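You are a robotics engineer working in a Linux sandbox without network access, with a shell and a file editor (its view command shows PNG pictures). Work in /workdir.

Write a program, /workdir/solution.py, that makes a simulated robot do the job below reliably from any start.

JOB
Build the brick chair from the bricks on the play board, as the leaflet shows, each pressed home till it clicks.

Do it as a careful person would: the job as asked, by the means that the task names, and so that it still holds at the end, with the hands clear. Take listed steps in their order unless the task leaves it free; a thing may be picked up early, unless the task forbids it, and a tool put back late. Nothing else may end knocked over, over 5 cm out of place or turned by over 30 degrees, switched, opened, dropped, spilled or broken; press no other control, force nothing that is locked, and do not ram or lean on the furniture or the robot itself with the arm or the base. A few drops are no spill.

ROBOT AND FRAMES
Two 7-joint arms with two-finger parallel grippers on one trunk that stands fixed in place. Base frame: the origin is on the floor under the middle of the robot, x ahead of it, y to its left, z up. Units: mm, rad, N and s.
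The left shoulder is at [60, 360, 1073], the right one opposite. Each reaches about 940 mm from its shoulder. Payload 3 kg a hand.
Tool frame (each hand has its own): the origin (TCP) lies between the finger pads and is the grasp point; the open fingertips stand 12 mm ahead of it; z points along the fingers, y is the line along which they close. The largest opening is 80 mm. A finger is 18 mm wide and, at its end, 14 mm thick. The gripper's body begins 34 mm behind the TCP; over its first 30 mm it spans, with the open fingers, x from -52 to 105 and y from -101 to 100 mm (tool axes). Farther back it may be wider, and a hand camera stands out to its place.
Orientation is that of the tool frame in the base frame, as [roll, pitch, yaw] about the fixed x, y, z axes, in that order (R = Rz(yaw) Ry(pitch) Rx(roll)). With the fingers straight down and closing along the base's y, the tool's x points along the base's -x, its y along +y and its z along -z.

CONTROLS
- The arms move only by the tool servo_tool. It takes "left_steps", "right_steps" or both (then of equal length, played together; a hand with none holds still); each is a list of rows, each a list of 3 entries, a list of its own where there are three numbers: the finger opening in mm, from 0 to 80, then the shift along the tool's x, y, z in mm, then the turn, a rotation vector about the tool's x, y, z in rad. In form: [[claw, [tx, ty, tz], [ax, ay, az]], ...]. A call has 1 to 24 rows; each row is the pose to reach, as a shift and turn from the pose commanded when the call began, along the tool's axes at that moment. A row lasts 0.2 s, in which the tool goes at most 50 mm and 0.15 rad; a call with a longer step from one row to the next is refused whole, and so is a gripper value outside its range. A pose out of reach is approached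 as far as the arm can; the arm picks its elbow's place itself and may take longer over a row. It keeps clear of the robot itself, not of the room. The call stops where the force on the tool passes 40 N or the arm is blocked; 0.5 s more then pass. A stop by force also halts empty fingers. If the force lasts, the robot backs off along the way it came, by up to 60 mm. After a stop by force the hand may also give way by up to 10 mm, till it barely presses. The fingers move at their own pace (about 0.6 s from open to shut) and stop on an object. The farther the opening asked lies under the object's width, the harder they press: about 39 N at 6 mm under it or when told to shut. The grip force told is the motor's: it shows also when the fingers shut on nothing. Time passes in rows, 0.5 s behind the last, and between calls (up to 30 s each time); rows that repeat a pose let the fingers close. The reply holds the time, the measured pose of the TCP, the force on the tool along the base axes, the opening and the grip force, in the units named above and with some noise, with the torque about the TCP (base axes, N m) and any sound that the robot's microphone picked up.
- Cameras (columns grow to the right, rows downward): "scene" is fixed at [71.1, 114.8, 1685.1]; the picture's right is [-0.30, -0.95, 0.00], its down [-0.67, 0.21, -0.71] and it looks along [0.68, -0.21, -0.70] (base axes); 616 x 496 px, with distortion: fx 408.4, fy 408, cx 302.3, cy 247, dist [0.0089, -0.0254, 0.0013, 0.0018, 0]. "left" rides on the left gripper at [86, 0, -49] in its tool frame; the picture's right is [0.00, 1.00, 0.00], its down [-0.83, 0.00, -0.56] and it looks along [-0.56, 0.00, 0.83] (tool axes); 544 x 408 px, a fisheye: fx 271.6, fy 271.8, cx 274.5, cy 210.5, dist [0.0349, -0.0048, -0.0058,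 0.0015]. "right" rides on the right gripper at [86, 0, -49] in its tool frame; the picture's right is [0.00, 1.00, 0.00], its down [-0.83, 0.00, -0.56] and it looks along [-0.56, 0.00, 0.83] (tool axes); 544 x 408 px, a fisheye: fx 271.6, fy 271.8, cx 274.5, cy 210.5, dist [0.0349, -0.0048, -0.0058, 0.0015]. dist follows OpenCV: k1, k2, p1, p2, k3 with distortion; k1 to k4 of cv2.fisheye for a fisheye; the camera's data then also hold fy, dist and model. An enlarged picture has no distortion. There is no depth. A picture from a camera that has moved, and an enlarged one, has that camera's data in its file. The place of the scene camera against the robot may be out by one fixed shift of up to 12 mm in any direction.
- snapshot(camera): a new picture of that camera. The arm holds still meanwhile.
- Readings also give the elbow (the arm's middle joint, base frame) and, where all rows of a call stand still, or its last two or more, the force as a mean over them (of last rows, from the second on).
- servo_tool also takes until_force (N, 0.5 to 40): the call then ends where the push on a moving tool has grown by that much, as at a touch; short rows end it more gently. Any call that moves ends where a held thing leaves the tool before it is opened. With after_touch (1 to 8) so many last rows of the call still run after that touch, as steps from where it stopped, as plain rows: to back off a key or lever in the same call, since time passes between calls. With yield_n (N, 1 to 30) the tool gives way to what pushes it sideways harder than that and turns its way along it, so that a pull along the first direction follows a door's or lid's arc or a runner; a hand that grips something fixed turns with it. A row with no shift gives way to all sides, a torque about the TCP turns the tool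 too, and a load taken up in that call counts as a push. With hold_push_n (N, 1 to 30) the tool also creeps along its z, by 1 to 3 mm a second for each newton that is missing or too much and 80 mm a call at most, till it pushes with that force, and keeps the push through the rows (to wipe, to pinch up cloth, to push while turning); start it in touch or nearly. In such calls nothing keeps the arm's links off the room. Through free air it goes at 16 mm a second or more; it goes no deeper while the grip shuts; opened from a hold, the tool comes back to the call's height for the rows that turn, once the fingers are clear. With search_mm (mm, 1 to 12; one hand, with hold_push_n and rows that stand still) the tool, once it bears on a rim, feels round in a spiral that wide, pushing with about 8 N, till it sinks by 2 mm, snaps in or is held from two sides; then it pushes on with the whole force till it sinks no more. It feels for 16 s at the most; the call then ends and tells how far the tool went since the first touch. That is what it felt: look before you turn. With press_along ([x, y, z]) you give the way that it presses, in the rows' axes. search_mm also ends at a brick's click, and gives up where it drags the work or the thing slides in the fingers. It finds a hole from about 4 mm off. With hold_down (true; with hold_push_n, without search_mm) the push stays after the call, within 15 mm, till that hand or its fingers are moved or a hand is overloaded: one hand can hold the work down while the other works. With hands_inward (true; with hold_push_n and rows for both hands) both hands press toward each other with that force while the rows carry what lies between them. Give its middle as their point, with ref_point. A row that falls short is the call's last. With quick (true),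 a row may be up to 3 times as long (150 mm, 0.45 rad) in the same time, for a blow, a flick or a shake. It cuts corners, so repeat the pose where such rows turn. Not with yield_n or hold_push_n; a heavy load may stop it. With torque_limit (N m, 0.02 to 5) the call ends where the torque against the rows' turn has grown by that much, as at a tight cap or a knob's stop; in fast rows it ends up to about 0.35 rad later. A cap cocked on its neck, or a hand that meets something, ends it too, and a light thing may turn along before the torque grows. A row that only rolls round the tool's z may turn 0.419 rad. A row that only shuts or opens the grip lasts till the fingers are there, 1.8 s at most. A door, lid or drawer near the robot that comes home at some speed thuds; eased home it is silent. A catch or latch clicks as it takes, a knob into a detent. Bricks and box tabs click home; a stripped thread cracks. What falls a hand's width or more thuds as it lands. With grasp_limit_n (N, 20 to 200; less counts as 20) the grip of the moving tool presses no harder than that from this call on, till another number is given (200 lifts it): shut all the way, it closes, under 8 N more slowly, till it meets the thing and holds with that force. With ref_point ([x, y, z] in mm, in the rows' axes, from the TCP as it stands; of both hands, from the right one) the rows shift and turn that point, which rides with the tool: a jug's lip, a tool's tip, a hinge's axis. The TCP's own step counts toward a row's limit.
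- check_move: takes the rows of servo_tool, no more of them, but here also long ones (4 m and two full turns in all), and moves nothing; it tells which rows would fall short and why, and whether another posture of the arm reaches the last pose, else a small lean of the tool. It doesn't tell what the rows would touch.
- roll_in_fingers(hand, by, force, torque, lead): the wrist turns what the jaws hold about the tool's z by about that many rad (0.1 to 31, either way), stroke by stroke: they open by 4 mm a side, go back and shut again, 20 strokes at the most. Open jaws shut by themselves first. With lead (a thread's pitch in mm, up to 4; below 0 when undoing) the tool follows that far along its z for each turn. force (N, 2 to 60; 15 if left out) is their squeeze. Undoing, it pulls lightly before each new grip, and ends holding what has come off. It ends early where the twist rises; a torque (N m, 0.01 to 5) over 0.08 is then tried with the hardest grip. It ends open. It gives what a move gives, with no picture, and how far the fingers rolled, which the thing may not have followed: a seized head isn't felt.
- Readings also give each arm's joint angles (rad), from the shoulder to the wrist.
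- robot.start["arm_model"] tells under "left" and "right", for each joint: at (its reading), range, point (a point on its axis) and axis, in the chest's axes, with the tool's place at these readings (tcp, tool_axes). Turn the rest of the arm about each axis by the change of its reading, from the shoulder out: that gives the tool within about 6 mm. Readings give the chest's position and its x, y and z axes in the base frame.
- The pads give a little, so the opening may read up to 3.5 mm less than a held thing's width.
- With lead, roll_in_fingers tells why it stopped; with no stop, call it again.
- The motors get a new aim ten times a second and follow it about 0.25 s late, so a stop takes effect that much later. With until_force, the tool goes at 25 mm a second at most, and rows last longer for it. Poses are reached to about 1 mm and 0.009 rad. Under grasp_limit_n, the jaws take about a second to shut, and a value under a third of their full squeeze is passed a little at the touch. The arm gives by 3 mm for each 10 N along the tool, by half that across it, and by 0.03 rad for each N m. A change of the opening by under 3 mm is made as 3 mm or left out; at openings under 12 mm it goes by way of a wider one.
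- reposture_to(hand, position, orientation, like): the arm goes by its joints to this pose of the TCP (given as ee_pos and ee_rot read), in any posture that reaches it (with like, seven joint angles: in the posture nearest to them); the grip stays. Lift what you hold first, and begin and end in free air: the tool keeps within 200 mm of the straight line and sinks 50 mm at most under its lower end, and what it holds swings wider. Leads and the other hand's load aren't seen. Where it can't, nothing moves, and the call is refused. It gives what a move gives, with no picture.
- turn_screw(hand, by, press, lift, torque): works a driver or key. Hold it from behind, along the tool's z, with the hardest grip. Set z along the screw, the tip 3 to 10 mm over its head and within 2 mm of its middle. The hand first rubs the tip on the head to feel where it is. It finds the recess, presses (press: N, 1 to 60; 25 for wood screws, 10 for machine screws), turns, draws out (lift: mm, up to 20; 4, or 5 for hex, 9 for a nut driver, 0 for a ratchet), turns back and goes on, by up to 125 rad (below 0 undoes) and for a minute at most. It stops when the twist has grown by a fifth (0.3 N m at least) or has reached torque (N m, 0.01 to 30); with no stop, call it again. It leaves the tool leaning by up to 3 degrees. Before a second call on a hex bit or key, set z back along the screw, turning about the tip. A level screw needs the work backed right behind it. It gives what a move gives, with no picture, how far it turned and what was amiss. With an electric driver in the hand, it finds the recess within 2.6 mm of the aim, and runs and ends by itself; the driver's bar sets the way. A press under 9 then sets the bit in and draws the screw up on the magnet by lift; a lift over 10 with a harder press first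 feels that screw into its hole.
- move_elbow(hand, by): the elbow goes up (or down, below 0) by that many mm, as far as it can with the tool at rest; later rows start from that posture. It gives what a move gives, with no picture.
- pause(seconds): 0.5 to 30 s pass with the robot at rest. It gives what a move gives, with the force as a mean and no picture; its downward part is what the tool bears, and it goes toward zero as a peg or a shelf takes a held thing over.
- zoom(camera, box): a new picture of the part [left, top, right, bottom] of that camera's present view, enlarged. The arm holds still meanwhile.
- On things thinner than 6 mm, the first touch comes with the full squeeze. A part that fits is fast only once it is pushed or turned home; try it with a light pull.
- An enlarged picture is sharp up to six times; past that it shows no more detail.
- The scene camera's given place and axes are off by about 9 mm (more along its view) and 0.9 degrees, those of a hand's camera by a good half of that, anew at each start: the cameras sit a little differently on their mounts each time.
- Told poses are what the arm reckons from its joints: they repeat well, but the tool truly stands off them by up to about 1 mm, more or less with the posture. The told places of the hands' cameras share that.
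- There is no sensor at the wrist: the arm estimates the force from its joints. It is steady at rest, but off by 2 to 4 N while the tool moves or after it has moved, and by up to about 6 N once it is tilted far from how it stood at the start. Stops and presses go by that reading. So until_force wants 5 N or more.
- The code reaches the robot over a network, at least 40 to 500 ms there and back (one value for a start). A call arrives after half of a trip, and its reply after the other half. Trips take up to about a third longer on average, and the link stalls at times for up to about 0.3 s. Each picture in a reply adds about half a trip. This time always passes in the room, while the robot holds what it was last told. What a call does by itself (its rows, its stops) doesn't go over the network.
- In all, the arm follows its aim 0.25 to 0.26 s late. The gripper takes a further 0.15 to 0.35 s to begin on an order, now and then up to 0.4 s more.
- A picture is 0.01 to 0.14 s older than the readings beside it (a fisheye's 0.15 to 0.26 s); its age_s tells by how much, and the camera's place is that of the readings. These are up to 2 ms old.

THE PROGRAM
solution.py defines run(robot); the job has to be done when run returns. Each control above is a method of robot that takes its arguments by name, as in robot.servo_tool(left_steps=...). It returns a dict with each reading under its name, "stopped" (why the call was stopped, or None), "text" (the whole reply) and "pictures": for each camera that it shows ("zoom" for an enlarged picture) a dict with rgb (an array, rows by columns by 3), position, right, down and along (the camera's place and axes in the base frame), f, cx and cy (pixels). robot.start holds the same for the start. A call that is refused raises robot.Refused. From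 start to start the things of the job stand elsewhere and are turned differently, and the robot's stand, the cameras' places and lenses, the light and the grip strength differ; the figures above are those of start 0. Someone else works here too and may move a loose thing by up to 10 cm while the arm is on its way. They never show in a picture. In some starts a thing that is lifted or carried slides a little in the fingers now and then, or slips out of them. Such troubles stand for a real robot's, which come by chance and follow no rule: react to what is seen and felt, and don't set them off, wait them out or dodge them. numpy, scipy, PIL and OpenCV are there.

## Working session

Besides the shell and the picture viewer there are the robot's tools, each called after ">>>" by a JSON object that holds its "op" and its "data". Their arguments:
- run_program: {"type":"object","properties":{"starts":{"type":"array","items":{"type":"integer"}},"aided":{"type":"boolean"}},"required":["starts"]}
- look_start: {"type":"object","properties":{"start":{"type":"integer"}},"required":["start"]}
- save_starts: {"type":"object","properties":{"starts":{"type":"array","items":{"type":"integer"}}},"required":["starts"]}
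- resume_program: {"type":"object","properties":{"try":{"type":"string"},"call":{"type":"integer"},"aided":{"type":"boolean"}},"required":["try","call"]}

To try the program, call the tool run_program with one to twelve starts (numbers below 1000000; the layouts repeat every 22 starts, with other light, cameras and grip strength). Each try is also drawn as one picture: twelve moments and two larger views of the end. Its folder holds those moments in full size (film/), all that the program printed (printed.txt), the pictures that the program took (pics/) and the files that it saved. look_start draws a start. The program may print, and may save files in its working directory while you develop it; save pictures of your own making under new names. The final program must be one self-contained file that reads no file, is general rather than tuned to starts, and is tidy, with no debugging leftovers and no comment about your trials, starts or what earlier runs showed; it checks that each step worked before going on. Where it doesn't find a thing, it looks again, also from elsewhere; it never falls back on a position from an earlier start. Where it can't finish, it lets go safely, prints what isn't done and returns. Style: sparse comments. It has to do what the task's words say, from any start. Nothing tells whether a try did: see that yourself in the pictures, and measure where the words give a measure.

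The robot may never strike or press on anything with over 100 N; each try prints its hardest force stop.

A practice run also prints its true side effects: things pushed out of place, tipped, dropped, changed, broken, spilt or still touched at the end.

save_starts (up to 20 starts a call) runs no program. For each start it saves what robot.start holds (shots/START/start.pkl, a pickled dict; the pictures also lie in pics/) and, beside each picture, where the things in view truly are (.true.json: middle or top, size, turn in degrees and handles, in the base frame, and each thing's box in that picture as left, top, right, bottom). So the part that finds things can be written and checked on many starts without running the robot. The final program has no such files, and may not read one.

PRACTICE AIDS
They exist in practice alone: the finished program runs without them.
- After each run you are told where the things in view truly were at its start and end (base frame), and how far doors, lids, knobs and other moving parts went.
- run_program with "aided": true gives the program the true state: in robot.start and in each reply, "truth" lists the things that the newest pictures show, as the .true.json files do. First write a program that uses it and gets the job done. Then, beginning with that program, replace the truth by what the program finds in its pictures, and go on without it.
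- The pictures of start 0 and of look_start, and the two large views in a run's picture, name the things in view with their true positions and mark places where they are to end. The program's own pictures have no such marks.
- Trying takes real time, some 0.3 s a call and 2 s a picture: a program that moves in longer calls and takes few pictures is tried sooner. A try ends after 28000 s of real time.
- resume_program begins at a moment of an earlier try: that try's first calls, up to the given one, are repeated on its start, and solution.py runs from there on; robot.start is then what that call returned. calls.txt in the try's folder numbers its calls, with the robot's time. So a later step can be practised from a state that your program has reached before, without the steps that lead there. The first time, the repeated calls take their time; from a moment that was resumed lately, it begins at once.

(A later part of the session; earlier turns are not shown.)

```bash
cd /workdir/dev; ls; wc -l p*.py dbg.py tumble.py; cat /tmp/s1.txt | tail -40; cat mk.sh
```

```text
common.py
d.py
dbg.py
e2.py
e3.py
e4.py
e5.py
e6.py
ed.py
f.sh
lg.py
lib0.py
m.py
mk.sh
old_p5.txt
old_p6.txt
p1_geom.py
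p2_vision.py
p3_arm.py
p4_scene.py
p5_plan.py
p6_build.py
ps.py
ps2.py
ps3.py
ps4.py
ps5.py
sf.py
sim.py
t1.py
t10.py
t11.py
t12.py
t13.py
t14.py
t15.py
t16.py
t17.py
t18.py
t19.py
t2.py
t20.py
t21.py
t22.py
t23.py
t24.py
t25.py
t26.py
t27.py
t28.py
t29.py
t3.py
t30.py
t31.py
t32.py
t33.py
t34.py
t35.py
t36.py
t4.py
t5.py
t6.py
t7.py
t8.py
t9.py
tt.py
tumble.py
v.py
  197 p1_geom.py
  301 p2_vision.py
  174 p3_arm.py
  261 p4_scene.py
  307 p5_plan.py
  589 p6_build.py
   13 ps.py
   35 ps2.py
   10 ps3.py
   21 ps4.py
   22 ps5.py
   78 dbg.py
   38 tumble.py
 2046 total
moved 0 st 1 ok 133s Dg8 1 2 3 4 Lo6 Do6 Lo6 5 6 7 8 9 10 11 12 13 14
moved 1 st 3 ok 84s Dg8 1 2 3 4 Ly2 Dr6 Ly8 5 6 7 8 9 10 11 12 13 14
moved 2 st 5 ok 32s 1 2 3 Lb2 4 Ly8 5 6 7 Lo6 8 9 10 11 12 13 14
moved 3 st 6 ok 38s 1 2 3 4 Ly8 Ly2 5 6 7 8 9 10 11 12 13 14
moved 4 st 7 ok 80s 1 2 3 Lb2 4 Lo6 Ly8 Ly8 Dr6 Lr6 5 6 7 8 Ly2 9 10 11 12 13 14
moved 5 st 8 ok 17s 1 2 3 4 5 6 7 8 Ly2 9 10 11 12 13 14
moved 6 st 13 ok 29s Dg8 1 2 3 4 Lr6 5 Lo6 6 7 8 9 10 11 12 13 14
moved 7 st 14 ok 21s 1 2 3 4 Ly2 5 6 7 8 9 10 11 12 13 14
moved 8 st 15 ok 33s Dg8 1 2 3 4 Ly8 Ly2 Dr6 5 6 Lo6 7 8 9 10 11 12 13 14
moved 9 st 16 ok 25s Dg8 1 2 3 Ly8 4 Ly2 Ly2 5 6 7 8 9 10 11 12 13 14
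moved 10 st 17 ok 14s 1 2 3 4 5 Ly8 6 7 8 9 10 11 12 13 14
moved 11 st 18 ok 18s 1 2 3 Ly8 Lb2 4 Dy8 Ly8 Ly2 5 6 7 8 9 10 11 12 13 14
moved 12 st 19 ok 18s Lb2 Dg8 1 2 3 4 5 6 7 8 9 10 11 12 Ly2 13 14
moved 13 st 20 ok 17s 1 2 3 4 Ly8 5 6 7 8 9 10 11 12 13 14
moved 14 st 44 ok 25s Lb2 Dg8 1 2 3 4 5 6 7 8 9 10 11 12 13 14
moved 15 st 46 ok 41s 1 2 3 Ly2 Lb2 4 Dy8 Ly8 5 6 7 Lr6 8 9 10 11 12 13 14
moved 16 st 48 ok 20s 1 2 3 4 5 6 7 Ly2 8 9 10 11 12 13 14
moved 17 st 53 ok 24s Dg8 1 2 3 4 5 6 7 8 9 10 Lo6 11 12 13 14
moved 18 st 54 ok 31s 1 2 3 4 Ly2 Ly2 Ly8 Ly2 5 6 7 8 9 10 11 12 13 14
moved 19 st 55 ok 16s 1 2 3 4 Ly8 5 6 7 8 9 10 11 12 13 14
moved 20 st 56 ok 55s Ly8 Dg8 1 2 3 Lb2 4 Ly8 Lr6 5 6 7 8 Ly2 9 10 11 12 13 14
moved 21 st 57 FAIL [the yellow 2x2 brick cannot be moved] 96s 1 2 Lb2 3 Lb2 4 5 6 7 8 Ly2 Ly2 9 10 11 12 [the yellow 2x2 brick cannot be moved] S [the yellow 2x2 brick cannot be moved] S [the yellow 2x2 brick cannot be moved] S
moved 22 st 58 ok 25s Dg8 1 2 3 4 Ly2 5 Ly2 6 7 8 9 10 11 12 13 14
moved 23 st 59 ok 22s 1 2 3 4 Ly8 Ly2 Dr6 5 Lo6 6 7 8 9 10 11 12 13 14
moved 24 st 60 ok 17s 1 2 3 4 Ly8 Ly2 5 6 7 8 9 10 11 12 13 14
moved 25 st 62 ok 19s 1 2 3 Ly8 4 Dy8 Ly8 5 6 7 8 9 10 11 12 13 14
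moved 26 st 63 ok 53s Lb2 Dg8 Lr6 Lr6 Ly8 Dg8 1 2 3 4 Ly2 5 Lr6 Lr6 6 7 8 9 10 11 12 13 14
moved 27 st 65 ok 41s 1 2 Lb2 3 Ly8 Lb2 4 Ly8 Lo6 5 Lo6 Ly2 6 7 8 9 10 11 12 13 14
moved 28 st 66 ok 80s Lb2 Dg8 1 2 3 4 5 6 7 8 9 10 11 12 13 14
moved 29 st 67 ok 81s 1 2 3 4 Lo6 Do6 Lo6 5 6 Lr6 7 8 9 10 11 12 13 14
moved 30 st 68 ok 12s 1 2 3 4 5 6 7 Lr6 8 9 10 11 12 13 14
moved 31 st 78 ok 30s Ly8 Dg8 1 2 3 4 Ly8 Lr6 5 6 7 8 Ly2 9 10 11 12 13 14
#!/bin/sh
cd /workdir/dev; cat p[0-9]_*.py "$@" > ../solution.py; python3 -m pyflakes ../solution.py 2>/dev/null | head; python3 -c "compile(open('/workdir/solution.py').read(),'s','exec')"
```

```bash
cd /workdir/dev; cat p1_geom.py p2_vision.py
```

```text
"""Builds the brick chair of the leaflet, guided by the two hand cameras."""
import itertools
from collections import Counter, namedtuple
from contextlib import suppress
from copy import copy
from dataclasses import dataclass
from functools import lru_cache

import cv2
import numpy as np
from scipy import ndimage
from scipy.sparse.csgraph import connected_components
from scipy.spatial import cKDTree
from scipy.spatial.transform import Rotation

PITCH, BRICK, PLATE, PLAY = 16.0, 19.2, 6.4, 0.22
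STUD_R, HOLE_R, STUD_H = 4.65, 2.93, 4.4
WALL, TUBE_RADII = 3.0, (6.5, 4.65)
UP = np.array([0.0, 0.0, 1.0])

Kind = namedtuple("Kind", "name colour nx ny height")
BASE = Kind("green base plate", "green", 8, 6, PLATE)
LEG = Kind("brown 2x2 brick", "brown", 2, 2, BRICK)
BEAM = Kind("yellow 2x8 brick", "yellow", 8, 2, BRICK)
SLAT = Kind("red 2x6 plate", "red", 6, 2, PLATE)
POST = Kind("yellow 2x2 brick", "yellow", 2, 2, BRICK)
RAIL = Kind("orange 2x6 plate", "orange", 6, 2, PLATE)
CREST = Kind("orange 2x6 brick", "orange", 6, 2, BRICK)
KINDS = (BASE, BEAM, POST, CREST, RAIL, SLAT, LEG)

# The leaflet's order: kind, its middle in studs (x towards the chair's front), its layer in plates, quarter turns.
LEAFLET = [(LEG, -3, -2, 1, 0), (LEG, -3, 2, 1, 0), (LEG, 3, -2, 1, 0), (LEG, 3, 2, 1, 0),
           (BEAM, 0, -2, 4, 0), (BEAM, 0, 2, 4, 0), (SLAT, 0, 0, 7, 1), (SLAT, 3, 0, 7, 1),
           (POST, -3, -2, 7, 0), (POST, -3, 2, 7, 0), (RAIL, -3, 0, 10, 1),
           (POST, -3, -2, 11, 0), (POST, -3, 2, 11, 0), (CREST, -3, 0, 14, 1)]
LEGS = 4


class Trouble(Exception):
    """A step did not go as planned."""


# ---------------------------------------------------------------- geometry

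def pose(position=(0, 0, 0), turn=(0, 0, 0)):
    T = np.eye(4)
    T[:3, :3] = Rotation.from_rotvec(turn).as_matrix()
    T[:3, 3] = position
    return T


def flat(position, yaw):
    return pose(position, (0, 0, yaw))


def inv(T):
    out = np.eye(4)
    out[:3, :3] = T[:3, :3].T
    out[:3, 3] = -T[:3, :3].T @ T[:3, 3]
    return out


def apply(T, points):
    return np.asarray(points, float) @ T[:3, :3].T + T[:3, 3]


def turn_of(T):
    return Rotation.from_matrix(T[:3, :3]).as_rotvec()


def yaw_of(T):
    return np.arctan2(T[1, 0], T[0, 0])


def tilt_of(T):
    return np.arccos(np.clip(T[2, 2], -1, 1))


def tumbled(T):
    return tilt_of(T) > 0.9


def shifted(T, by):
    return pose(by) @ T


def norm(v):
    return np.linalg.norm(v, axis=-1)


def unit(v):
    return v / np.maximum(norm(v), 1e-9)[..., None]


def wrap(angle, period=2 * np.pi):
    return (angle + period / 2) % period - period / 2


def half_size(kind):
    return np.array([kind.nx * PITCH / 2 - PLAY, kind.ny * PITCH / 2 - PLAY, kind.height / 2])


def middle(kind, T):
    return apply(T, (0, 0, kind.height / 2))


@lru_cache(None)
def studs(kind):
    return np.array([((i - (kind.nx - 1) / 2) * PITCH, (j - (kind.ny - 1) / 2) * PITCH)
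                     for i in range(kind.nx) for j in range(kind.ny)])


def bounds(kind, with_studs=True):
    x, y, _ = half_size(kind)
    return np.array([[-x, -y, 0], [x, y, kind.height + STUD_H * with_studs]])


def corners(box):
    return np.array(list(itertools.product(*np.transpose(box))))


def segment(a, b, step):
    a, b = np.array(a, float), np.array(b, float)
    n = max(2, int(round(norm(b - a) / step)))
    return a + np.outer((np.arange(n) + 0.5) / n, b - a), np.tile(unit(b - a), (n, 1))


def circle(centre, radius, n):
    a = (np.arange(n) + 0.5) * 2 * np.pi / n
    c, s = np.cos(a), np.sin(a)
    return centre + radius * np.c_[c, s, 0 * a], np.c_[-s, c, 0 * a]


def crosses_box(points, eye, box):
    ray = eye - points
    ray[np.abs(ray) < 1e-9] = 1e-9
    a, b = (box[0] - points) / ray, (box[1] - points) / ray
    enter, leave = np.minimum(a, b).max(1), np.maximum(a, b).min(1)
    return (leave > np.maximum(enter, 0)) & (enter < 1)


def crosses_piece(points, eye, kind, margin):
    """Whether the sight lines from points to eye (all in the piece's frame) pass through the piece."""
    hit = crosses_box(points, eye, bounds(kind, False) + [[-margin], [margin]])
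    k = np.flatnonzero(crosses_box(points, eye, bounds(kind) + [[-margin], [margin]]) & ~hit)
    points, ray = points[k], eye - points[k]
    rise = np.where(np.abs(ray[:, 2]) < 1e-6, 1e-6, ray[:, 2])
    ends = (np.array([[kind.height], [kind.height + STUD_H + margin]]) - points[:, 2]) / rise
    t0, t1 = np.clip(np.sort(ends, axis=0), 0, 1)[..., None]
    to_stud, across = studs(kind) - points[:, None, :2], ray[:, None, :2]
    t = np.clip((to_stud * across).sum(-1) / np.maximum((across ** 2).sum(-1), 1e-9), t0, t1)
    hit[k] = (norm(to_stud - t[..., None] * across) < STUD_R + margin).any(1)
    return hit


def box_distance(points, box):
    """Distance from points to a box, below zero inside it."""
    out = np.maximum(box[0] - points, points - box[1])
    return norm(np.maximum(out, 0)) + np.minimum(out.max(-1), 0)


def surface(box, step):
    """Points all over the faces of a box."""
    axes = [np.linspace(a, b, int((b - a) / step) + 2) for a, b in np.transpose(box)]
    points = np.stack(np.meshgrid(*axes), -1).reshape(-1, 3)
    return points[((points == box[0]) | (points == box[1])).any(1)]


@lru_cache(None)
def skin(kind):
    return surface(bounds(kind), 6)


def skins(pieces):
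    return np.vstack([apply(T, skin(kind)) for kind, T in pieces] + [np.zeros((0, 3))])


def overlap(a, b):
    """Whether two pieces, each given as (kind, pose), would take up the same space."""
    return any(box_distance(apply(inv(T) @ P, np.insert(studs(other), 2, other.height / 2 + 2, axis=1)), bounds(kind)).min() < 0
               for (kind, T), (other, P) in ((a, b), (b, a)))


def alone(kind):
    return [(kind, np.eye(4))]


def placed(parts, T):
    return [(kind, T @ slot) for kind, slot in parts]


def symmetries(kind):
    return [flat((0, 0, 0), k * np.pi / 2) for k in range(0, 4, 1 if kind.nx == kind.ny else 2)]


CHAIR = [(BASE, np.eye(4))] + [(kind, flat((x * PITCH, y * PITCH, layer * PLATE), quarter * np.pi / 2))
                               for kind, x, y, layer, quarter in LEAFLET]


# ---------------------------------------------------------------- pictures

def camera_pose(picture):
    T = np.eye(4)
    axes = np.array([picture["right"], picture["down"], picture["along"]], float).T
    T[:3, :3] = Rotation.from_matrix(axes).as_matrix()
    T[:3, 3] = picture["position"]
    return T


class View:
    """A picture with its lens and the pose of its camera."""

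    def __init__(self, picture, camera, tool=None, gap=80.0, gains=1.0):
        self.rgb = np.asarray(picture["rgb"], np.float32) * np.float32(gains)
        self.focal = np.array([picture["f"], picture.get("fy", picture["f"])], float)
        self.centre = np.array([picture["cx"], picture["cy"]], float)
        self.dist = picture["dist"] if picture.get("model") == "fisheye" else None
        self.size = np.array(self.rgb.shape[1::-1])
        self.camera, self.tool, self.gap = camera, tool, gap
        self._edges = {}

    @property
    def eye(self):
        return self.camera[:3, 3]

    def project(self, points):
        p = apply(inv(self.camera), points)
        if self.dist is None:
            return p[..., :2] / np.maximum(p[..., 2:], 1e-3) * self.focal + self.centre
        r = np.maximum(norm(p[..., :2]), 1e-9)
        angle = np.minimum(np.arctan2(r, p[..., 2]), 1.7)
        bent = angle * np.polyval([*self.dist[::-1], 1], angle ** 2)
        return p[..., :2] * (bent / r)[..., None] * self.focal + self.centre

    def rays(self, pixels):
        q = (np.asarray(pixels, float) - self.centre) / self.focal
        if self.dist is None:
            return unit(np.concatenate([q, np.ones_like(q[..., :1])], -1)) @ self.camera[:3, :3].T
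        angle = bent = norm(q)
        for _ in range(6):
            angle = bent / np.polyval([*self.dist[::-1], 1], angle ** 2)
        ray = np.concatenate([unit(q) * np.sin(angle)[..., None], np.cos(angle)[..., None]], -1)
        return ray @ self.camera[:3, :3].T

    def at_height(self, pixels, z):
        ray = self.rays(pixels)
        return self.eye + ray * ((z - self.eye[2]) / np.minimum(ray[..., 2], -1e-3))[..., None]

    def inside(self, pixels, border=3):
        ok = np.all((pixels > border) & (pixels < self.size - 1 - border), axis=-1)
        if self.dist is not None:
            ok &= norm((pixels - self.centre) / self.focal) < 1.03
        return ok

    def scale(self, point):
        """Pixels to the millimetre at a point."""
        a, b = self.project([point, point + self.camera[:3, 0]])
        return norm(b - a)

    def edges(self, blur):
        """Colour gradients as doubled-angle vectors, so that an edge's sign plays no part."""
        if blur not in self._edges:
            image = cv2.GaussianBlur(np.sqrt(self.rgb + 8), (0, 0), blur)
            gx, gy = (cv2.Sobel(image, -1, *d, ksize=3, scale=blur / 8) for d in ((1, 0), (0, 1)))
            self._edges[blur] = np.dstack([(gx * gx - gy * gy).sum(2), 2 * (gx * gy).sum(2)])
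        return self._edges[blur]

    def clear(self, points, pieces=()):
        """Which points are in the picture and hidden neither by the hand nor by the given pieces."""
        seen = self.inside(self.project(points))
        if self.tool is not None:
            back = inv(self.tool)
            for box in finger_shadows(self.gap):
                seen &= ~crosses_box(apply(back, points), apply(back, self.eye), box)
        for kind, T in pieces:
            back = inv(T)
            seen &= ~crosses_piece(apply(back, points), apply(back, self.eye), kind, 0.8)
        return seen


def sample(image, pixels):
    pixels = np.asarray(pixels, np.float32)
    grid = pixels.reshape(-1, 1, 2) if pixels.ndim < 3 else pixels
    values = cv2.remap(image, grid, None, cv2.INTER_LINEAR, borderMode=cv2.BORDER_REPLICATE)
    return values.reshape(pixels.shape[:-1] + image.shape[2:])


def finger_shadows(gap):
    boxes = [np.array([[-34, -104, -110], [34, 104, -35.0]])]
    for (y0, y1, z0, z1) in ((0.8, 16, -9, 13), (6, 23, -20, -8), (12, 29, -50, -19)):
        box = np.array([[-11.5, gap / 2 + y0, z0], [11.5, gap / 2 + y1, z1]])
        boxes += [box, np.sort(box * [1, -1, 1], axis=0)]
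    return boxes


# Hue in degrees, saturation, and brightness against the board.
COLOURS = {"green": ((100, 170), (0.25, 1), (0.12, 9)), "yellow": ((27.5, 50), (0.45, 1), (0.5, 9)),
           "orange": ((11, 27.5), (0.63, 1), (0.55, 9)), "red": ((-20, 10), (0.5, 1), (0.3, 9)),
           "brown": ((12, 32), (0.24, 0.75), (0.16, 0.62))}


def has_colour(rgb, colour, white=None):
    hsv = cv2.cvtColor(np.float32(rgb).reshape(-1, 1, 3), cv2.COLOR_RGB2HSV).reshape(np.shape(rgb))
    values = [wrap(hsv[..., 0], 360), hsv[..., 1]] + ([hsv[..., 2] / white] if white else [])
    return np.all([(low <= v) & (v <= high) for v, (low, high) in zip(values, COLOURS[colour])], axis=0)


def colour_share(view, parts, T, white=None, others=()):
    """Share of a body's outline that shows the right colour; None where too little of it is in sight."""
    pieces, right = placed(parts, T), []
    for k, (kind, P) in enumerate(pieces):
        points = apply(P, surface(bounds(kind, False) + [[2.5], [-2.5]], 4))
        points = points[view.clear(points, [*others, *pieces[:k], *pieces[k + 1:]])]
        if len(points):
            right.extend(has_colour(sample(view.rgb, view.project(points)), kind.colour, white))
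    return np.mean(right) if len(right) > 40 else None


# ---------------------------------------------------------------- fitting edge models

@lru_cache(None)
def piece_edges(kind, step=1.6, around=16):
    c = corners(bounds(kind, False))
    parts = [segment(a, b, step) for a, b in itertools.combinations(c, 2) if np.sum(a != b) == 1]
    for x, y in studs(kind):
        top = np.array([x, y, kind.height + STUD_H])
        parts += [circle(top, HOLE_R, around), circle(top, STUD_R, around),
                  circle(top - STUD_H * UP, STUD_R, around)]
    if kind.nx == 2:
        rim = (c - WALL * np.sign(c))[[0, 2, 6, 4, 0]]
        parts += [*map(segment, rim, rim[1:], [step] * 4), *(circle(np.zeros(3), r, around) for r in TUBE_RADII)]
    return tuple(np.vstack(p) for p in zip(*parts))


def visible_edges(view, parts, T, others=()):
    """Points and tangents, in T's frame, of the edges that show on parts joined as one body."""
    found = []
    for k, (kind, slot) in enumerate(parts):
        points, tangents = piece_edges(kind)
        seen = np.flatnonzero(~crosses_piece(points, apply(inv(T @ slot), view.eye), kind, -0.05))
        seen = seen[view.clear(apply(T @ slot, points[seen]), [*others, *placed(parts[:k] + parts[k + 1:], T)])]
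        found.append((apply(slot, points[seen]), tangents[seen] @ slot[:3, :3].T))
    return tuple(np.vstack(f) for f in zip(*found))


def normals_in(view, points, tangents):
    pixels = view.project(points)
    along = unit(view.project(points + 0.1 * tangents) - pixels)
    return pixels, np.stack([-along[..., 1], along[..., 0]], -1)


def doubled(normals):
    x, y = normals[..., 0], normals[..., 1]
    return np.stack([x * x - y * y, 2 * x * y], -1)


def edge_candidates(view, pixels, normals, reach):
    """Offsets and strengths of the picture's edges along each normal."""
    offsets = np.arange(-np.ceil(reach) - 1, np.ceil(reach) + 2)
    field = sample(view.edges(1.0), pixels[:, None] + offsets[:, None] * normals[:, None])
    g = np.sqrt(np.maximum((field * doubled(normals)[:, None]).sum(-1), 0))
    a, b, c = g[:, :-2], g[:, 1:-1], g[:, 2:]
    peak = (b >= a) & (b > c)
    place = offsets[1:-1] + np.where(peak, 0.5 * (a - c) / np.minimum(a - 2 * b + c, -1e-6), 0)
    return place, peak * b * b / (b * b + 0.02)


def fit_edges(models, T, reach, prior=None):
    """Moves pose T till its edges lie on the pictures' edges.

    models lists (view, points, tangents) in T's frame; reach is the doubt in mm;
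    prior is (pose, six deviations along its axes). Returns the pose and a score from 0 to 1.
    """
    score, floor = 0.0, 0.22
    for width in (reach, max(reach / 2.5, floor), floor):
        jac, place, strength, scale = [], [], [], []
        for view, points, tangents in models:
            if len(points) < 10:
                continue
            px = view.scale(apply(T, points.mean(0)))
            pixels, normals = normals_in(view, apply(T, points), tangents @ T[:3, :3].T)
            nudges = [pose(d[:3], d[3:]) for d in np.eye(6) * 1e-4]
            jac.append(np.stack([((view.project(apply(T @ d, points)) - pixels) * normals).sum(1)
                                 for d in nudges], 1) / 1e-4 / px)
            where, how = edge_candidates(view, pixels, normals, 2.5 * width * px + 1)
            best = np.argsort(-how * np.exp(-(where / (3 * width * px + 2)) ** 2), axis=1)[:, :4]
            place.append(np.take_along_axis(where, best, 1) / px)
            strength.append(np.take_along_axis(how, best, 1))
            scale.append(np.full(len(points), px))
        if not jac:
            return T, 0.0
        jac, place, strength, scale = (np.concatenate(v) for v in (jac, place, strength, scale))
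        step = np.zeros(6)
        for spread in np.geomspace(width, max(width / 2.5, floor), 10):
            sigma = np.maximum(spread, 0.6 / scale)
            match = strength * np.exp(-0.5 * ((place - (jac @ step)[:, None]) / sigma[:, None]) ** 2)
            total = match.sum(1) + 1e-9
            weight = total / (total + 0.3) / sigma ** 2 / 20
            H = jac.T @ (jac * weight[:, None]) + np.diag([1e-3] * 3 + [1.0] * 3)
            g = jac.T @ (weight * (match * place).sum(1) / total)
            if prior is not None:
                off, firmness = inv(T) @ prior[0], np.asarray(prior[1], float) ** -2
                H, g = H + np.diag(firmness), g + firmness * np.r_[off[:3, 3], turn_of(off)]
            step = np.linalg.solve(H, g)
        T, score = T @ pose(step[:3], step[3:]), match.max(1).mean()
    return T, score


def fit_body(view, parts, poses, window, others=(), edges=None, doubt=(9, 9, 9, 0.1, 0.1, 0.1)):
    """The pose of a body, sought within window mm of the given poses, and the fit's score."""
    def fit(T, reach):
        return fit_edges([(view, *visible_edges(view, parts, T, others))], T, reach, (T, doubt))

    def merit(found):
        return found[1] + 0.5 * (colour_share(view, parts, found[0], others=others) or 0)

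    edges = edges or visible_edges(view, parts, poses[0], others)
    if len(edges[0]) < 40:
        return poses[0], 0.0
    sparse = [e[::len(e) // 500 + 1] for e in edges]
    fits = [fit(T, 1.5) for T in match_poses(view, [(T, *sparse) for T in poses], window, 2)]
    best = fit(max(fits, key=lambda f: f[1])[0], 0.8)
    # Studs repeat, so a fit may sit a whole stud off.
    steps = [side * PITCH * np.eye(3)[k] for k, n in enumerate(parts[0][0][2:4]) if n > 2 for side in (1, -1)]
    for _ in range(4 if steps else 0):
        rival = max((fit(best[0] @ pose(step), 0.8) for step in steps), key=merit)
        if merit(rival) < merit(best) + 0.01:
            break
        best = rival
    return best


def match_poses(view, models, window, keep=5):
    """Slides each (pose, points, tangents) over the picture by up to window mm; returns the best poses."""
    anchor = apply(models[0][0], models[0][1].mean(0))
    px = view.scale(anchor)
    shrink = min(1.0, 1.3 / px)
    field = view.edges(round(max(1.0, 0.3 * px), 1))
    field = cv2.resize(field / (norm(field)[..., None] + 0.03), None, fx=shrink, fy=shrink, interpolation=cv2.INTER_AREA)
    field = cv2.GaussianBlur(field, (0, 0), 0.8)
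    w = int(np.ceil(window * px * shrink))
    padded = np.pad(field[..., 0] - 1j * field[..., 1], w + 1).astype(np.complex64)
    windows = np.lib.stride_tricks.sliding_window_view(padded, (2 * w + 1, 2 * w + 1))
    found = []
    for T, points, tangents in models:
        pixels, normals = normals_in(view, apply(T, points), tangents @ T[:3, :3].T)
        x, y = np.clip(np.rint((pixels + 0.5) * shrink + 0.5).astype(int), 0, np.array(windows.shape[1::-1]) - 1).T
        wanted = (doubled(normals) @ [1, 1j]).astype(np.complex64)
        score = (wanted @ windows[y, x].reshape(len(x), -1)).real.reshape(2 * w + 1, -1) / len(x)
        for _ in range(2):
            row, col = np.unravel_index(score.argmax(), score.shape)
            found.append((score[row, col], T, apply(T, points.mean(0)), np.array([col - w, row - w]) / shrink))
            score[max(row - 8, 0):row + 9, max(col - 8, 0):col + 9] = -1
    best = []
    for _, T, centre, slide in sorted(found, key=lambda f: -f[0])[:60]:
        ray = view.rays(view.project(centre) + slide)
        T = shifted(T, view.eye + ray * norm(centre - view.eye) - centre)
        if all(norm(T[:3, 3] - P[:3, 3]) > 3 or norm(turn_of(inv(P) @ T)) > 0.2 for P in best):
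            best.append(T)
            if len(best) == keep:
                break
    return best


# ---------------------------------------------------------------- camera calibration on the fingers

# Straight edges of one shut finger, and the front edge of the gripper's body, in the tool frame.
FINGER_EDGES = np.array([
    [8.3, 11.9, 7.90, 8.3, 3.4, 7.90], [8.9, 8.15, 7.5, 8.9, 8.1, -6.5], [8.8, 12.9, 7.1, 8.8, 13.0, -6.5],
    [8.1, 6.72, -8.2, -8.8, 6.78, -8.15], [-8.8, 6.2, -7.48, -8.8, 3.3, -7.48],
    [8.85, 14.33, -8.2, 10.35, 22.88, -23.38], [9.05, 6.57, -8.06, 10.25, 15.46, -23.38],
    [-8.4, 6.55, -7.8, -9.3, 12.62, -18.4], [10.4, 23.45, -24.3, 10.4, 23.48, -32.2],
    [10.5, 15.9, -25.2, 10.5, 15.9, -32.1], [10.55, 14.4, -24.72, 10.55, 11.4, -24.72]]).reshape(-1, 2, 3)
BODY_EDGE = ((14.6, -30, -35.98), (14.6, 30, -35.98))


def hand_edges(gap):
    points, tangents = (np.vstack(p) for p in zip(*(segment(a, b, 0.7) for a, b in FINGER_EDGES)))
    points = points + [0, gap / 2, 0]
    body = segment(*BODY_EDGE, 1.0)
    return np.vstack([points, points * [1, -1, 1], body[0]]), np.vstack([tangents, tangents * [1, -1, 1], body[1]])


def fit_mount(views):
    """From views set at the told mount (tool frame): the true mount and the fit's score."""
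    def fit(T, *options):
        models = []
        for view in views:
            points, tangents = hand_edges(view.gap)
            seen = view.inside(view.project(apply(T, points)))
            models.append((view, points[seen], tangents[seen]))
        return fit_edges(models, T, *options)

    first, told = views[0], views[0].camera
    tries = [(pose(first.eye * s), *hand_edges(first.gap)) for s in np.arange(-0.18, 0.19, 0.015)]
    fits = [fit(T, 2.0, (np.eye(4), [8] * 3 + [0.008] * 3)) for T in match_poses(first, tries, 16)]
    T, score = fit(max(fits, key=lambda f: f[1])[0], 0.8)
    return inv(T) @ told, score
```

```bash
cd /workdir/dev; cat p3_arm.py p4_scene.py
```

```text
# ---------------------------------------------------------------- arms

DOWN = pose(turn=(0, np.pi, 0))
TIP = 11.8
WRIST_BACK, WRIST_SIDE, ARM_LENGTH = 207.0, 88.0, 719.0
ROWS = 24


def downward(position, yaw, lean=(0, 0, 0)):
    return pose(position, lean) @ flat((0, 0, 0), yaw) @ DOWN


def raised(T, height):
    return shifted(T, height * UP)


def aside(tool, by):
    """The tool shifted along level axes that share its yaw."""
    return shifted(tool, apply(flat((0, 0, 0), yaw_of(tool)), by))


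def lean_of(tool):
    axis = np.cross(UP, -tool[..., :3, 2])
    return unit(axis) * np.arctan2(norm(axis), -tool[..., 2, 2])[..., None]


class Arm:
    def __init__(self, robot, side):
        self.robot, self.side = robot, side
        self.sign = 1 if side == "left" else -1
        start = robot.start
        self.shoulder = np.array(start["chest position"]) + start["arm_model"][side]["point"][0]
        self.parking = downward(self.shoulder + [270, self.sign * 120, 105], 0)
        self.usual_joints = list(start[side + "_joint angles"])
        self.read(start)
        self.aim, self.opening = self.tool, 80.0
        self.fisheye = start["pictures"][side]
        self.mount = inv(self.tool) @ camera_pose(self.fisheye)
        self.correction, self.calibrated = np.eye(4), False
        self.gains = np.ones(3)
        self.clicks, self.shunned = 0, []

    def read(self, reply):
        turn = Rotation.from_euler("xyz", reply[self.side + "_ee_rot"]).as_rotvec()
        self.tool = pose(reply[self.side + "_ee_pos"], turn)
        self.force = np.array(reply[self.side + "_force"], float)
        self.gap = reply[self.side + "_finger_gap"]

    def call(self, control, **arguments):
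        try:
            reply = getattr(self.robot, control)(**arguments)
        except self.robot.Refused as refusal:
            raise Trouble(f"{control} was refused: {refusal}") from None
        if self.side + "_ee_pos" in reply:
            self.read(reply)
        self.clicks += "click" in str(reply.get("heard"))
        return reply

    def rows(self, poses):
        rows, turn = [], np.zeros(3)
        for step in inv(self.aim) @ np.array(poses):
            short_way = turn_of(step)
            turn = short_way - 2 * np.pi * unit(short_way) * (norm(short_way - turn) > np.pi)
            rows.append([float(self.opening), step[:3, 3].tolist(), turn.tolist()])
        return {self.side + "_steps": rows}

    def play(self, poses, **options):
        """Runs through the poses; returns why it ended early, or None."""
        for k in range(0, len(poses), ROWS):
            part = poses[k:k + ROWS]
            reply = self.call("servo_tool", **self.rows(part), **options)
            stopped = reply["stopped"] or ("out of reach" if "out of reach" in reply["text"] else None)
            self.aim = self.tool if stopped or "hold_push_n" in options else part[-1]
            if stopped:
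                return stopped

    def can_do(self, poses):
        sparse = poses[::-(len(poses) // ROWS + 1)][::-1]
        return not self.call("check_move", **self.rows(sparse)).get(self.side + " hand would fall short")

    def twist(self, tool):
        """Heading of the arm, and the hand's yaw against it, taken from the middle of the last joint's range."""
        out = tool[..., :3, 3] - self.shoulder
        heading = np.arctan2(out[..., 1], out[..., 0]) - self.sign * np.pi / 4
        yaw = np.arctan2(-tool[..., 1, 0] - tool[..., 0, 1], tool[..., 1, 1] - tool[..., 0, 0])
        return heading, wrap(yaw - heading)

    def reach(self, tool):
        """Millimetres that the arm has to spare at these poses."""
        axis = tool[..., :3, 2]
        wrist = tool[..., :3, 3] - WRIST_BACK * axis - self.shoulder
        along = (wrist * axis).sum(-1)
        length = np.hypot(along, norm(wrist - along[..., None] * axis) - WRIST_SIDE)
        return np.minimum(ARM_LENGTH - length, 200 * (2.65 - np.abs(self.twist(tool)[1])))

    def forearm(self, tool):
        """A frame at the forearm's end, with x towards the shoulder and y along the wrist's hinge."""
        axis = tool[:3, 2]
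        wrist = tool[:3, 3] - WRIST_BACK * axis
        hinge = unit(np.cross(axis, wrist - self.shoulder))
        frame = pose(wrist - WRIST_SIDE * np.cross(hinge, axis))
        back = unit(self.shoulder - frame[:3, 3])
        frame[:3, :3] = np.c_[back, hinge, np.cross(back, hinge)]
        return frame

    def prospect(self, tool):
        """As reach, but with none to spare near poses that have led to trouble."""
        spare = self.reach(tool)
        for T in self.shunned:
            alike = (norm(tool[..., :2, 3] - T[:2, 3]) < 25) & ((tool[..., :3, :3] * T[:3, :3]).sum((-1, -2)) > 2.9)
            spare = np.where(alike, -1, spare)
        return spare

    def path(self, waypoints, step=40.0, turn=0.125):
        poses = []
        for a, b in zip([self.aim, *waypoints], waypoints):
            lean_a, lean_b, yaw_a, yaw_b = lean_of(a), lean_of(b), sum(self.twist(a)), sum(self.twist(b))
            if abs(wrap(yaw_b - yaw_a)) < 0.2:
                yaw_b = yaw_a + wrap(yaw_b - yaw_a)
            n = int(max(norm(b[:3, 3] - a[:3, 3]) / step, (abs(yaw_b - yaw_a) + norm(lean_b - lean_a)) / turn)) + 1
            poses += [downward(a[:3, 3] + t * (b[:3, 3] - a[:3, 3]), yaw_a + t * (yaw_b - yaw_a),
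                               lean_a + t * (lean_b - lean_a)) for t in np.arange(1, n + 1) / n]
        return poses

    def move(self, *waypoints, step=40.0, **options):
        poses = self.path(waypoints, step)
        return self.play(poses + poses[-1:], **options)

    def reposture(self, goal):
        self.call("reposture_to", hand=self.side, position=goal[:3, 3].tolist(), like=self.usual_joints,
                  orientation=Rotation.from_matrix(goal[:3, :3]).as_euler("xyz").tolist())
        self.aim = self.tool

    def settle(self, target, point=(0, 0, 0), within=0.3, tries=3):
        """Moves the aim till the measured yaw, and the place of a point in the tool frame, are the target's."""
        for _ in range(tries):
            shift, yaw = apply(target, point) - apply(self.tool, point), turn_of(target @ inv(self.tool))[2]
            if norm(shift * [1, 1, 0.35]) < within and abs(yaw) < within / 60:
                break
            self.move(flat(self.aim[:3, 3] + 0.85 * shift, 0.7 * yaw) @ pose(turn=turn_of(self.aim)))

    def open_to(self, opening):
        self.opening = opening
        self.play([self.aim])

    def view(self, points=None, margin=6.0):
        """A whole picture, or one enlarged on the given points."""
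        if points is None:
            picture = self.fisheye = self.call("snapshot", camera=self.side)["pictures"][self.side]
        else:
            wide = View(self.fisheye, self.tool @ self.mount)
            pixels = np.clip(wide.project(points), 0, wide.size)
            centre = np.clip((pixels.min(0) + pixels.max(0)) / 2, 30, wide.size - 30)
            half = np.maximum(np.ptp(pixels, axis=0) / 2 + margin * wide.scale(np.mean(points, 0)), 30)
            box = np.r_[np.maximum(centre - half, 0), np.minimum(centre + half, wide.size)]
            picture = self.call("zoom", camera=self.side, box=[int(v) for v in box])["pictures"]["zoom"]
        camera = camera_pose(picture) @ self.correction
        return View(picture, camera, camera @ inv(self.mount), self.gap, self.gains)

    def calibrate(self):
        """Finds where the camera truly sits from the look of the fingers."""
        self.call("pause", seconds=0.5)
        views = []
        for opening in (40, 0, 80):
            self.open_to(opening)
            views.append(self.view(apply(self.tool, hand_edges(self.gap)[0]), 5))
        told = inv(self.tool) @ views[-1].camera @ inv(self.correction)
        for view in views:
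            view.camera = told
        mount, score = fit_mount(views)
        if score > 0.45:
            self.mount, self.correction, self.calibrated = mount, inv(told) @ mount, True


# ---------------------------------------------------------------- what lies on the table

BOARD_THICKNESS = 9.0
CELL = 2.0
SLOPES = [np.zeros(3), *circle(np.zeros(3), 0.22, 6)[0], *circle(np.zeros(3), 0.45, 10)[0]]


def grid(T, half, step=CELL):
    x, y = np.meshgrid(*(np.arange(-h, h + 0.01, step) for h in half[:2]))
    return apply(T, np.dstack([x, y, 0 * x]))


def look_down(view, cells, pieces=()):
    """Colours at a grid of points, and which of the points can be seen."""
    seen = view.clear(cells.reshape(-1, 3)).reshape(cells.shape[:2])
    for kind, T in pieces:
        box = bounds(kind) + [[-4], [4]]
        seen &= ~crosses_box(apply(inv(T), cells.reshape(-1, 3)), apply(inv(T), view.eye), box).reshape(seen.shape)
    return sample(view.rgb, view.project(cells)), seen


def patches(mask, width, least):
    """Masks of the connected patches that are at least so many cells wide and large."""
    mask = cv2.morphologyEx(np.uint8(mask), cv2.MORPH_CLOSE, np.ones((3, 3)))
    labels, n = ndimage.label(cv2.morphologyEx(mask, cv2.MORPH_OPEN, np.ones((width, width))))
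    sizes = np.bincount(labels.ravel(), minlength=n + 1)[1:]
    return [labels == k + 1 for k in np.argsort(-sizes) if sizes[k] >= least]


def stereo_points(views, heights):
    """Points on whatever shows edges, from pictures taken a few centimetres apart."""
    greys = [cv2.GaussianBlur(np.sqrt(v.rgb.mean(2)), (0, 0), 0.8) for v in views]
    strength = norm(views[0].edges(1.0))
    strength[(ndimage.maximum_filter(strength, 3) > strength) | (strength < 0.03)] = 0
    pixels = np.argwhere(strength)[:, ::-1].astype(float)
    pixels = pixels[views[0].rays(pixels)[:, 2] < -0.35]
    points = np.stack([views[0].at_height(pixels, z) for z in heights], 1)
    around = np.mgrid[-4:5, -4:5].reshape(2, -1).T

    def patch(grey, where):
        values = sample(grey, where[:, None] + around)
        return unit(values - values.mean(1, keepdims=True))

    wanted = patch(greys[0], pixels)
    fit = np.min([[(patch(grey, view.project(points[:, k])) * wanted).sum(1) for k in range(len(heights))]
                  for view, grey in zip(views[1:], greys[1:])], axis=0).T
    best = fit.argmax(1)
    rival = np.where(np.abs(np.arange(len(heights)) - best[:, None]) > 5, fit, -1).max(1)
    points, fit = points[np.arange(len(best)), best], fit.max(1)
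    sure = (fit > 0.9) & (1 - rival > 2.5 * (1 - fit) + 0.03) & (best > 0) & (best < len(heights) - 1)
    return points[sure & np.all([view.clear(points) for view in views], axis=0)]


def without_ghosts(points):
    """Drops stray points, and lone straight rows of them, which come from mistaking one edge for another."""
    points = points[cKDTree(points).query(points, 7)[0][:, -1] < 20]
    tree = cKDTree(points)
    n, labels = connected_components(tree.sparse_distance_matrix(tree, 35))
    solid = [k for k in range(n) if np.sum(labels == k) > 6 and np.linalg.eigvalsh(np.cov(points[labels == k].T))[1] > 12]
    return points[np.isin(labels, solid)]


def top_edges(kind):
    points, tangents = piece_edges(kind, 3, 8)
    top = points[:, 2] > kind.height + STUD_H / 2
    top |= (points[:, 2] == kind.height) & (np.abs(points[:, :2]) > half_size(kind)[:2] - 0.1).any(1)
    return points[top], tangents[top]


def base_guesses(view):
    """Level poses for the base plate, one for each green patch, at the distance that its size asks for."""
    level = flat(view.eye + [150, 0, -300], 0)
    cells = grid(level, (400, 450), 1.5)
    rgb, seen = look_down(view, cells)
    for patch in patches(has_colour(rgb, "green") & seen, 5, 1000)[:3]:
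        centre, size, angle = cv2.minAreaRect(np.float32(cells[patch][:, :2]))
        scale = np.sqrt(np.prod(2 * half_size(BASE)[:2] + 3) / np.prod(size))
        top = view.eye + (np.array([*centre, level[2, 3]]) - view.eye) * scale
        if 1.1 < max(size) / min(size) < 1.6 and scale < 2.2:
            yield flat(top - PLATE * UP, np.radians(angle + 90 * (size[1] > size[0])))


def confirm_base(view, guess):
    poses = [shifted(guess, (guess[:3, 3] - view.eye) * s) @ flat((0, 0, 0), a)
             for s in np.arange(-0.06, 0.061, 0.015) for a in np.arange(-0.1, 0.101, 0.025)]
    T, score = fit_body(view, alone(BASE), poses, 14, edges=top_edges(BASE))
    return T if score > 0.5 and tilt_of(T) < 0.3 and (colour_share(view, alone(BASE), T) or 0) > 0.5 else None


def upright_fits(view, kinds, centre, radius):
    """The best (kind, pose, score) of each kind of piece, studs up, on a patch of that centre and radius."""
    edges = top_edges(POST)
    squares = [(pose(centre, slope) @ flat((0, 0, -10), yaw), *edges)
               for slope in SLOPES for yaw in np.arange(0, np.pi / 2, 0.1)]
    probes = [fit_edges([(view, *edges)], T, 1.2, (T, [9] * 3 + [0.1] * 3))
              for T in match_poses(view, squares, 12 + radius / 4, 3)]
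    grain = pose(centre, turn_of(max(probes, key=lambda f: f[1])[0]))
    for kind in kinds:
        window = 14 + min(abs(radius - norm(half_size(kind)[:2])), 50)
        poses = [grain @ pose((0, 0, -10), (0, 0, yaw)) @ pose(turn=(0, pitch, spin))
                 for yaw in (0, np.pi / 2)[:1 + (kind.nx > 2)]
                 for pitch in (0, -0.05, 0.05) for spin in (0, -0.025, 0.025)]
        yield kind, *fit_body(view, alone(kind), poses, window, edges=top_edges(kind))


def tumbled_fits(view, kinds, centre, radius):
    """As upright_fits, for a square brick that lies on its side, on its studs' rims or on its back."""
    for kind in (k for k in kinds if k.nx == 2):
        poses = [flat(centre + 4 * UP, yaw) @ pose(turn=(0, tilt, 0)) @ pose((0, 0, -kind.height / 2))
                 for tilt in np.radians([90, 128, 180]) for yaw in np.arange(0, 2 * np.pi, 0.1)]
        models = [(T, *visible_edges(view, alone(kind), T)) for T in poses]
        models = [model for model in models if len(model[1]) > 40]
        for T in match_poses(view, models, 12 + radius / 4) if models else ():
            yield kind, *fit_body(view, alone(kind), [T], 3)


def white_near(view, base):
    ring = apply(base, np.vstack([circle(np.zeros(3), r, 120)[0] for r in (90, 105, 120)]))
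    rgb = sample(view.rgb, view.project(ring))[view.clear(ring)]
    dim = rgb.min(1)
    return np.median(rgb[(dim >= np.percentile(dim, 45)) & (dim <= np.percentile(dim, 80))], axis=0)


def board_outline(views, base):
    """Pose and half size of the white board on which the base plate lies."""
    cells = grid(flat(base[:3, 3], 0), (640, 640))
    votes, looks = np.zeros((2,) + cells.shape[:2])
    for view in views:
        rgb, seen = look_down(view, cells)
        rgb = rgb / white_near(view, base)
        votes += seen & (rgb.min(2) > 0.55) & (rgb.min(2) > 0.72 * rgb.max(2))
        looks += seen
    near = norm(cells - base[:3, 3]) < 120
    board = max(patches(votes > 0.7 * looks, 5, 2000), key=lambda patch: (patch & near).sum())
    centre, size, angle = cv2.minAreaRect(np.float32(cells[board][:, :2]))
    turn = np.radians(angle + 90 * (size[1] > size[0]))
    return flat([*centre, base[2, 3]], turn), np.sort(size)[::-1] / 2


@dataclass(eq=False)
class Piece:
    kind: Kind
    T: np.ndarray
    laid: bool = False


class Scene:
    """The board, the chair as far as it stands, the loose pieces, and points on everything else."""

    def __init__(self, base, board, half):
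        self.base, self.board, self.half = Piece(BASE, base), board, half
        self.built, self.loose, self.clutter = 1, [], np.zeros((0, 3))

    def parts(self, piece):
        return CHAIR[:self.built] if piece is self.base else alone(piece.kind)

    def pieces(self, skip=None, built=None):
        chair = [] if skip is self.base else placed(CHAIR[:built or self.built], self.base.T)
        return chair + [(p.kind, p.T) for p in self.loose if p is not skip]

    def next_part(self):
        kind, slot = CHAIR[self.built]
        return kind, self.base.T @ slot

    def in_place(self, piece):
        kind, slot = self.next_part()
        return piece.kind is kind and norm((piece.T - slot)[:3, 3]) < 8

    def with_chair_at(self, T):
        other = copy(self)
        other.base = Piece(BASE, T)
        return other

    def without(self, pieces):
        other = copy(self)
        other.loose = [p for p in self.loose if p not in pieces]
        return other

    def missing(self):
        return Counter(kind for kind, _ in CHAIR[self.built:]) - Counter(p.kind for p in self.loose)

    def inset(self, points):
        """How far inside the board's edge the points lie."""
        return (self.half - np.abs(apply(inv(self.board), points)[..., :2])).min(-1)

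    def ground(self, points, margin=0.0):
        return self.board[2, 3] - BOARD_THICKNESS * (self.inset(points) < -margin)

    def support(self, points, skip=None, margin=0.0):
        """Height of whatever lies under the points."""
        z = self.ground(points, margin)
        for kind, T in self.pieces(skip):
            box = np.array([f(apply(pose(turn=(0, 0, -yaw_of(T))) @ T, corners(bounds(kind))), axis=0) for f in (np.min, np.max)])
            local = apply(pose(turn=(0, 0, -yaw_of(T))), points)
            over = (box_distance(local[..., :2], box[:, :2]) < margin) & (points[..., 2] > box[0, 2] + 2)
            z = np.where(over, np.maximum(z, box[1, 2]), z)
        return z

    def misfit(self, kind, T):
        """Millimetres by which a piece at that pose would float, or sink into what is under it."""
        points = apply(T, skin(kind))
        gap = (points[:, 2] - self.support(points, margin=-2)).min()
        on_studs = points[:, 2].min() > self.board[2, 3] + 4
        return max(gap, -gap - STUD_H * on_studs, 0)

    def set_clutter(self, points):
        off_base = box_distance(apply(inv(self.base.T), points), bounds(BASE)) > 40
        points = points[(points[:, 2] > self.board[2, 3] + 15) & (self.inset(points) < 0) & off_base]
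        points = without_ghosts(points)
        drops = np.arange(0, 400, 20)[:, None, None] * UP
        points = (points - drops).reshape(-1, 3)
        points = points[points[:, 2] > self.board[2, 3]]
        self.clutter = points[np.unique(np.rint(points / 12), axis=0, return_index=True)[1]]

    def add(self, piece):
        self.loose = [p for p in self.loose if not overlap((p.kind, p.T), (piece.kind, piece.T))] + [piece]
        self.clutter = self.clutter[box_distance(apply(inv(piece.T), self.clutter), bounds(piece.kind)) > 25]

    def white(self, view):
        rgb, seen = look_down(view, grid(self.board, self.half - 10, 10), self.pieces())
        return np.percentile(rgb[seen].min(1), 60) if seen.sum() > 30 else np.percentile(view.rgb.min(2), 85)

    def sightings(self, view, colour, margin):
        """Points on each patch of that colour that no known piece accounts for, the likeliest first."""
        cells = grid(shifted(self.board, 10 * UP), self.half + margin)
        alike = (colour, "yellow", "orange") if colour == "brown" else (colour,)
        rgb, seen = look_down(view, cells, [p for p in self.pieces() if p[0].colour in alike])
        rgb = cv2.GaussianBlur(rgb, (0, 0), 1.3) / self.white(view)
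        mask = seen & has_colour(rgb, colour, 1.0)
        warmth = np.minimum(rgb @ np.float32([0.3, 0.7, -1]), 0.15)
        if colour == "brown":
            table = seen & (self.inset(cells) < 0) & (rgb.max(2) < 0.45)
            mask &= warmth > 0.025 + np.percentile(np.r_[warmth[table], 0], 70) * (self.inset(cells) < 8)
        found = [p for p in patches(mask, 6, 110)
                 if np.ptp(cells[p], axis=0).max() < 270 and unit(view.eye - cells[p].mean(0))[2] > 0.6]
        return [cells[p] for p in sorted(found, key=lambda p: -min(self.inset(cells[p]).max(), 0) - 600 * warmth[p].mean())]

    def levels(self, eye, point):
        """Where along a sight line a piece could lie: on the ground, or on the pieces that the line passes over."""
        heights = self.board[2, 3] + np.arange(10, 140, 4.0)
        line = eye + (point - eye) * ((heights - eye[2]) / (point[2] - eye[2]))[:, None]
        under = self.support(line, margin=-4)
        resting = line[(np.abs(heights - under - 12) <= 2) & (under > self.board[2, 3])]
        return [np.r_[point[:2], self.ground(point) + 12], *resting]

    def identify(self, view, colour, patch):
        """The piece that an enlarged picture shows at a coloured patch, or None."""
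        found, chair = [], placed(self.parts(self.base), self.base.T)
        kinds, radius = [k for k in KINDS[1:] if k.colour == colour], norm(patch - patch.mean(0)).max()
        for fits, least in ((upright_fits, 0.5), (tumbled_fits, 0.62)):
            for centre in self.levels(view.eye, patch.mean(0)):
                for kind, T, score in fits(view, kinds, centre, radius):
                    score -= 0.015 * max(self.misfit(kind, T) - 3, 0)
                    fresh = not any(overlap((kind, T), part) for part in chair)
                    if score > least and fresh and (colour_share(view, alone(kind), T) or 0) > 0.45:
                        found.append((score - least + 0.15 * (kind.nx > 2), Piece(kind, T)))
            if any(merit > 0.15 for merit, _ in found):
                break
        return max(found, key=lambda f: f[0])[1] if found else None
```

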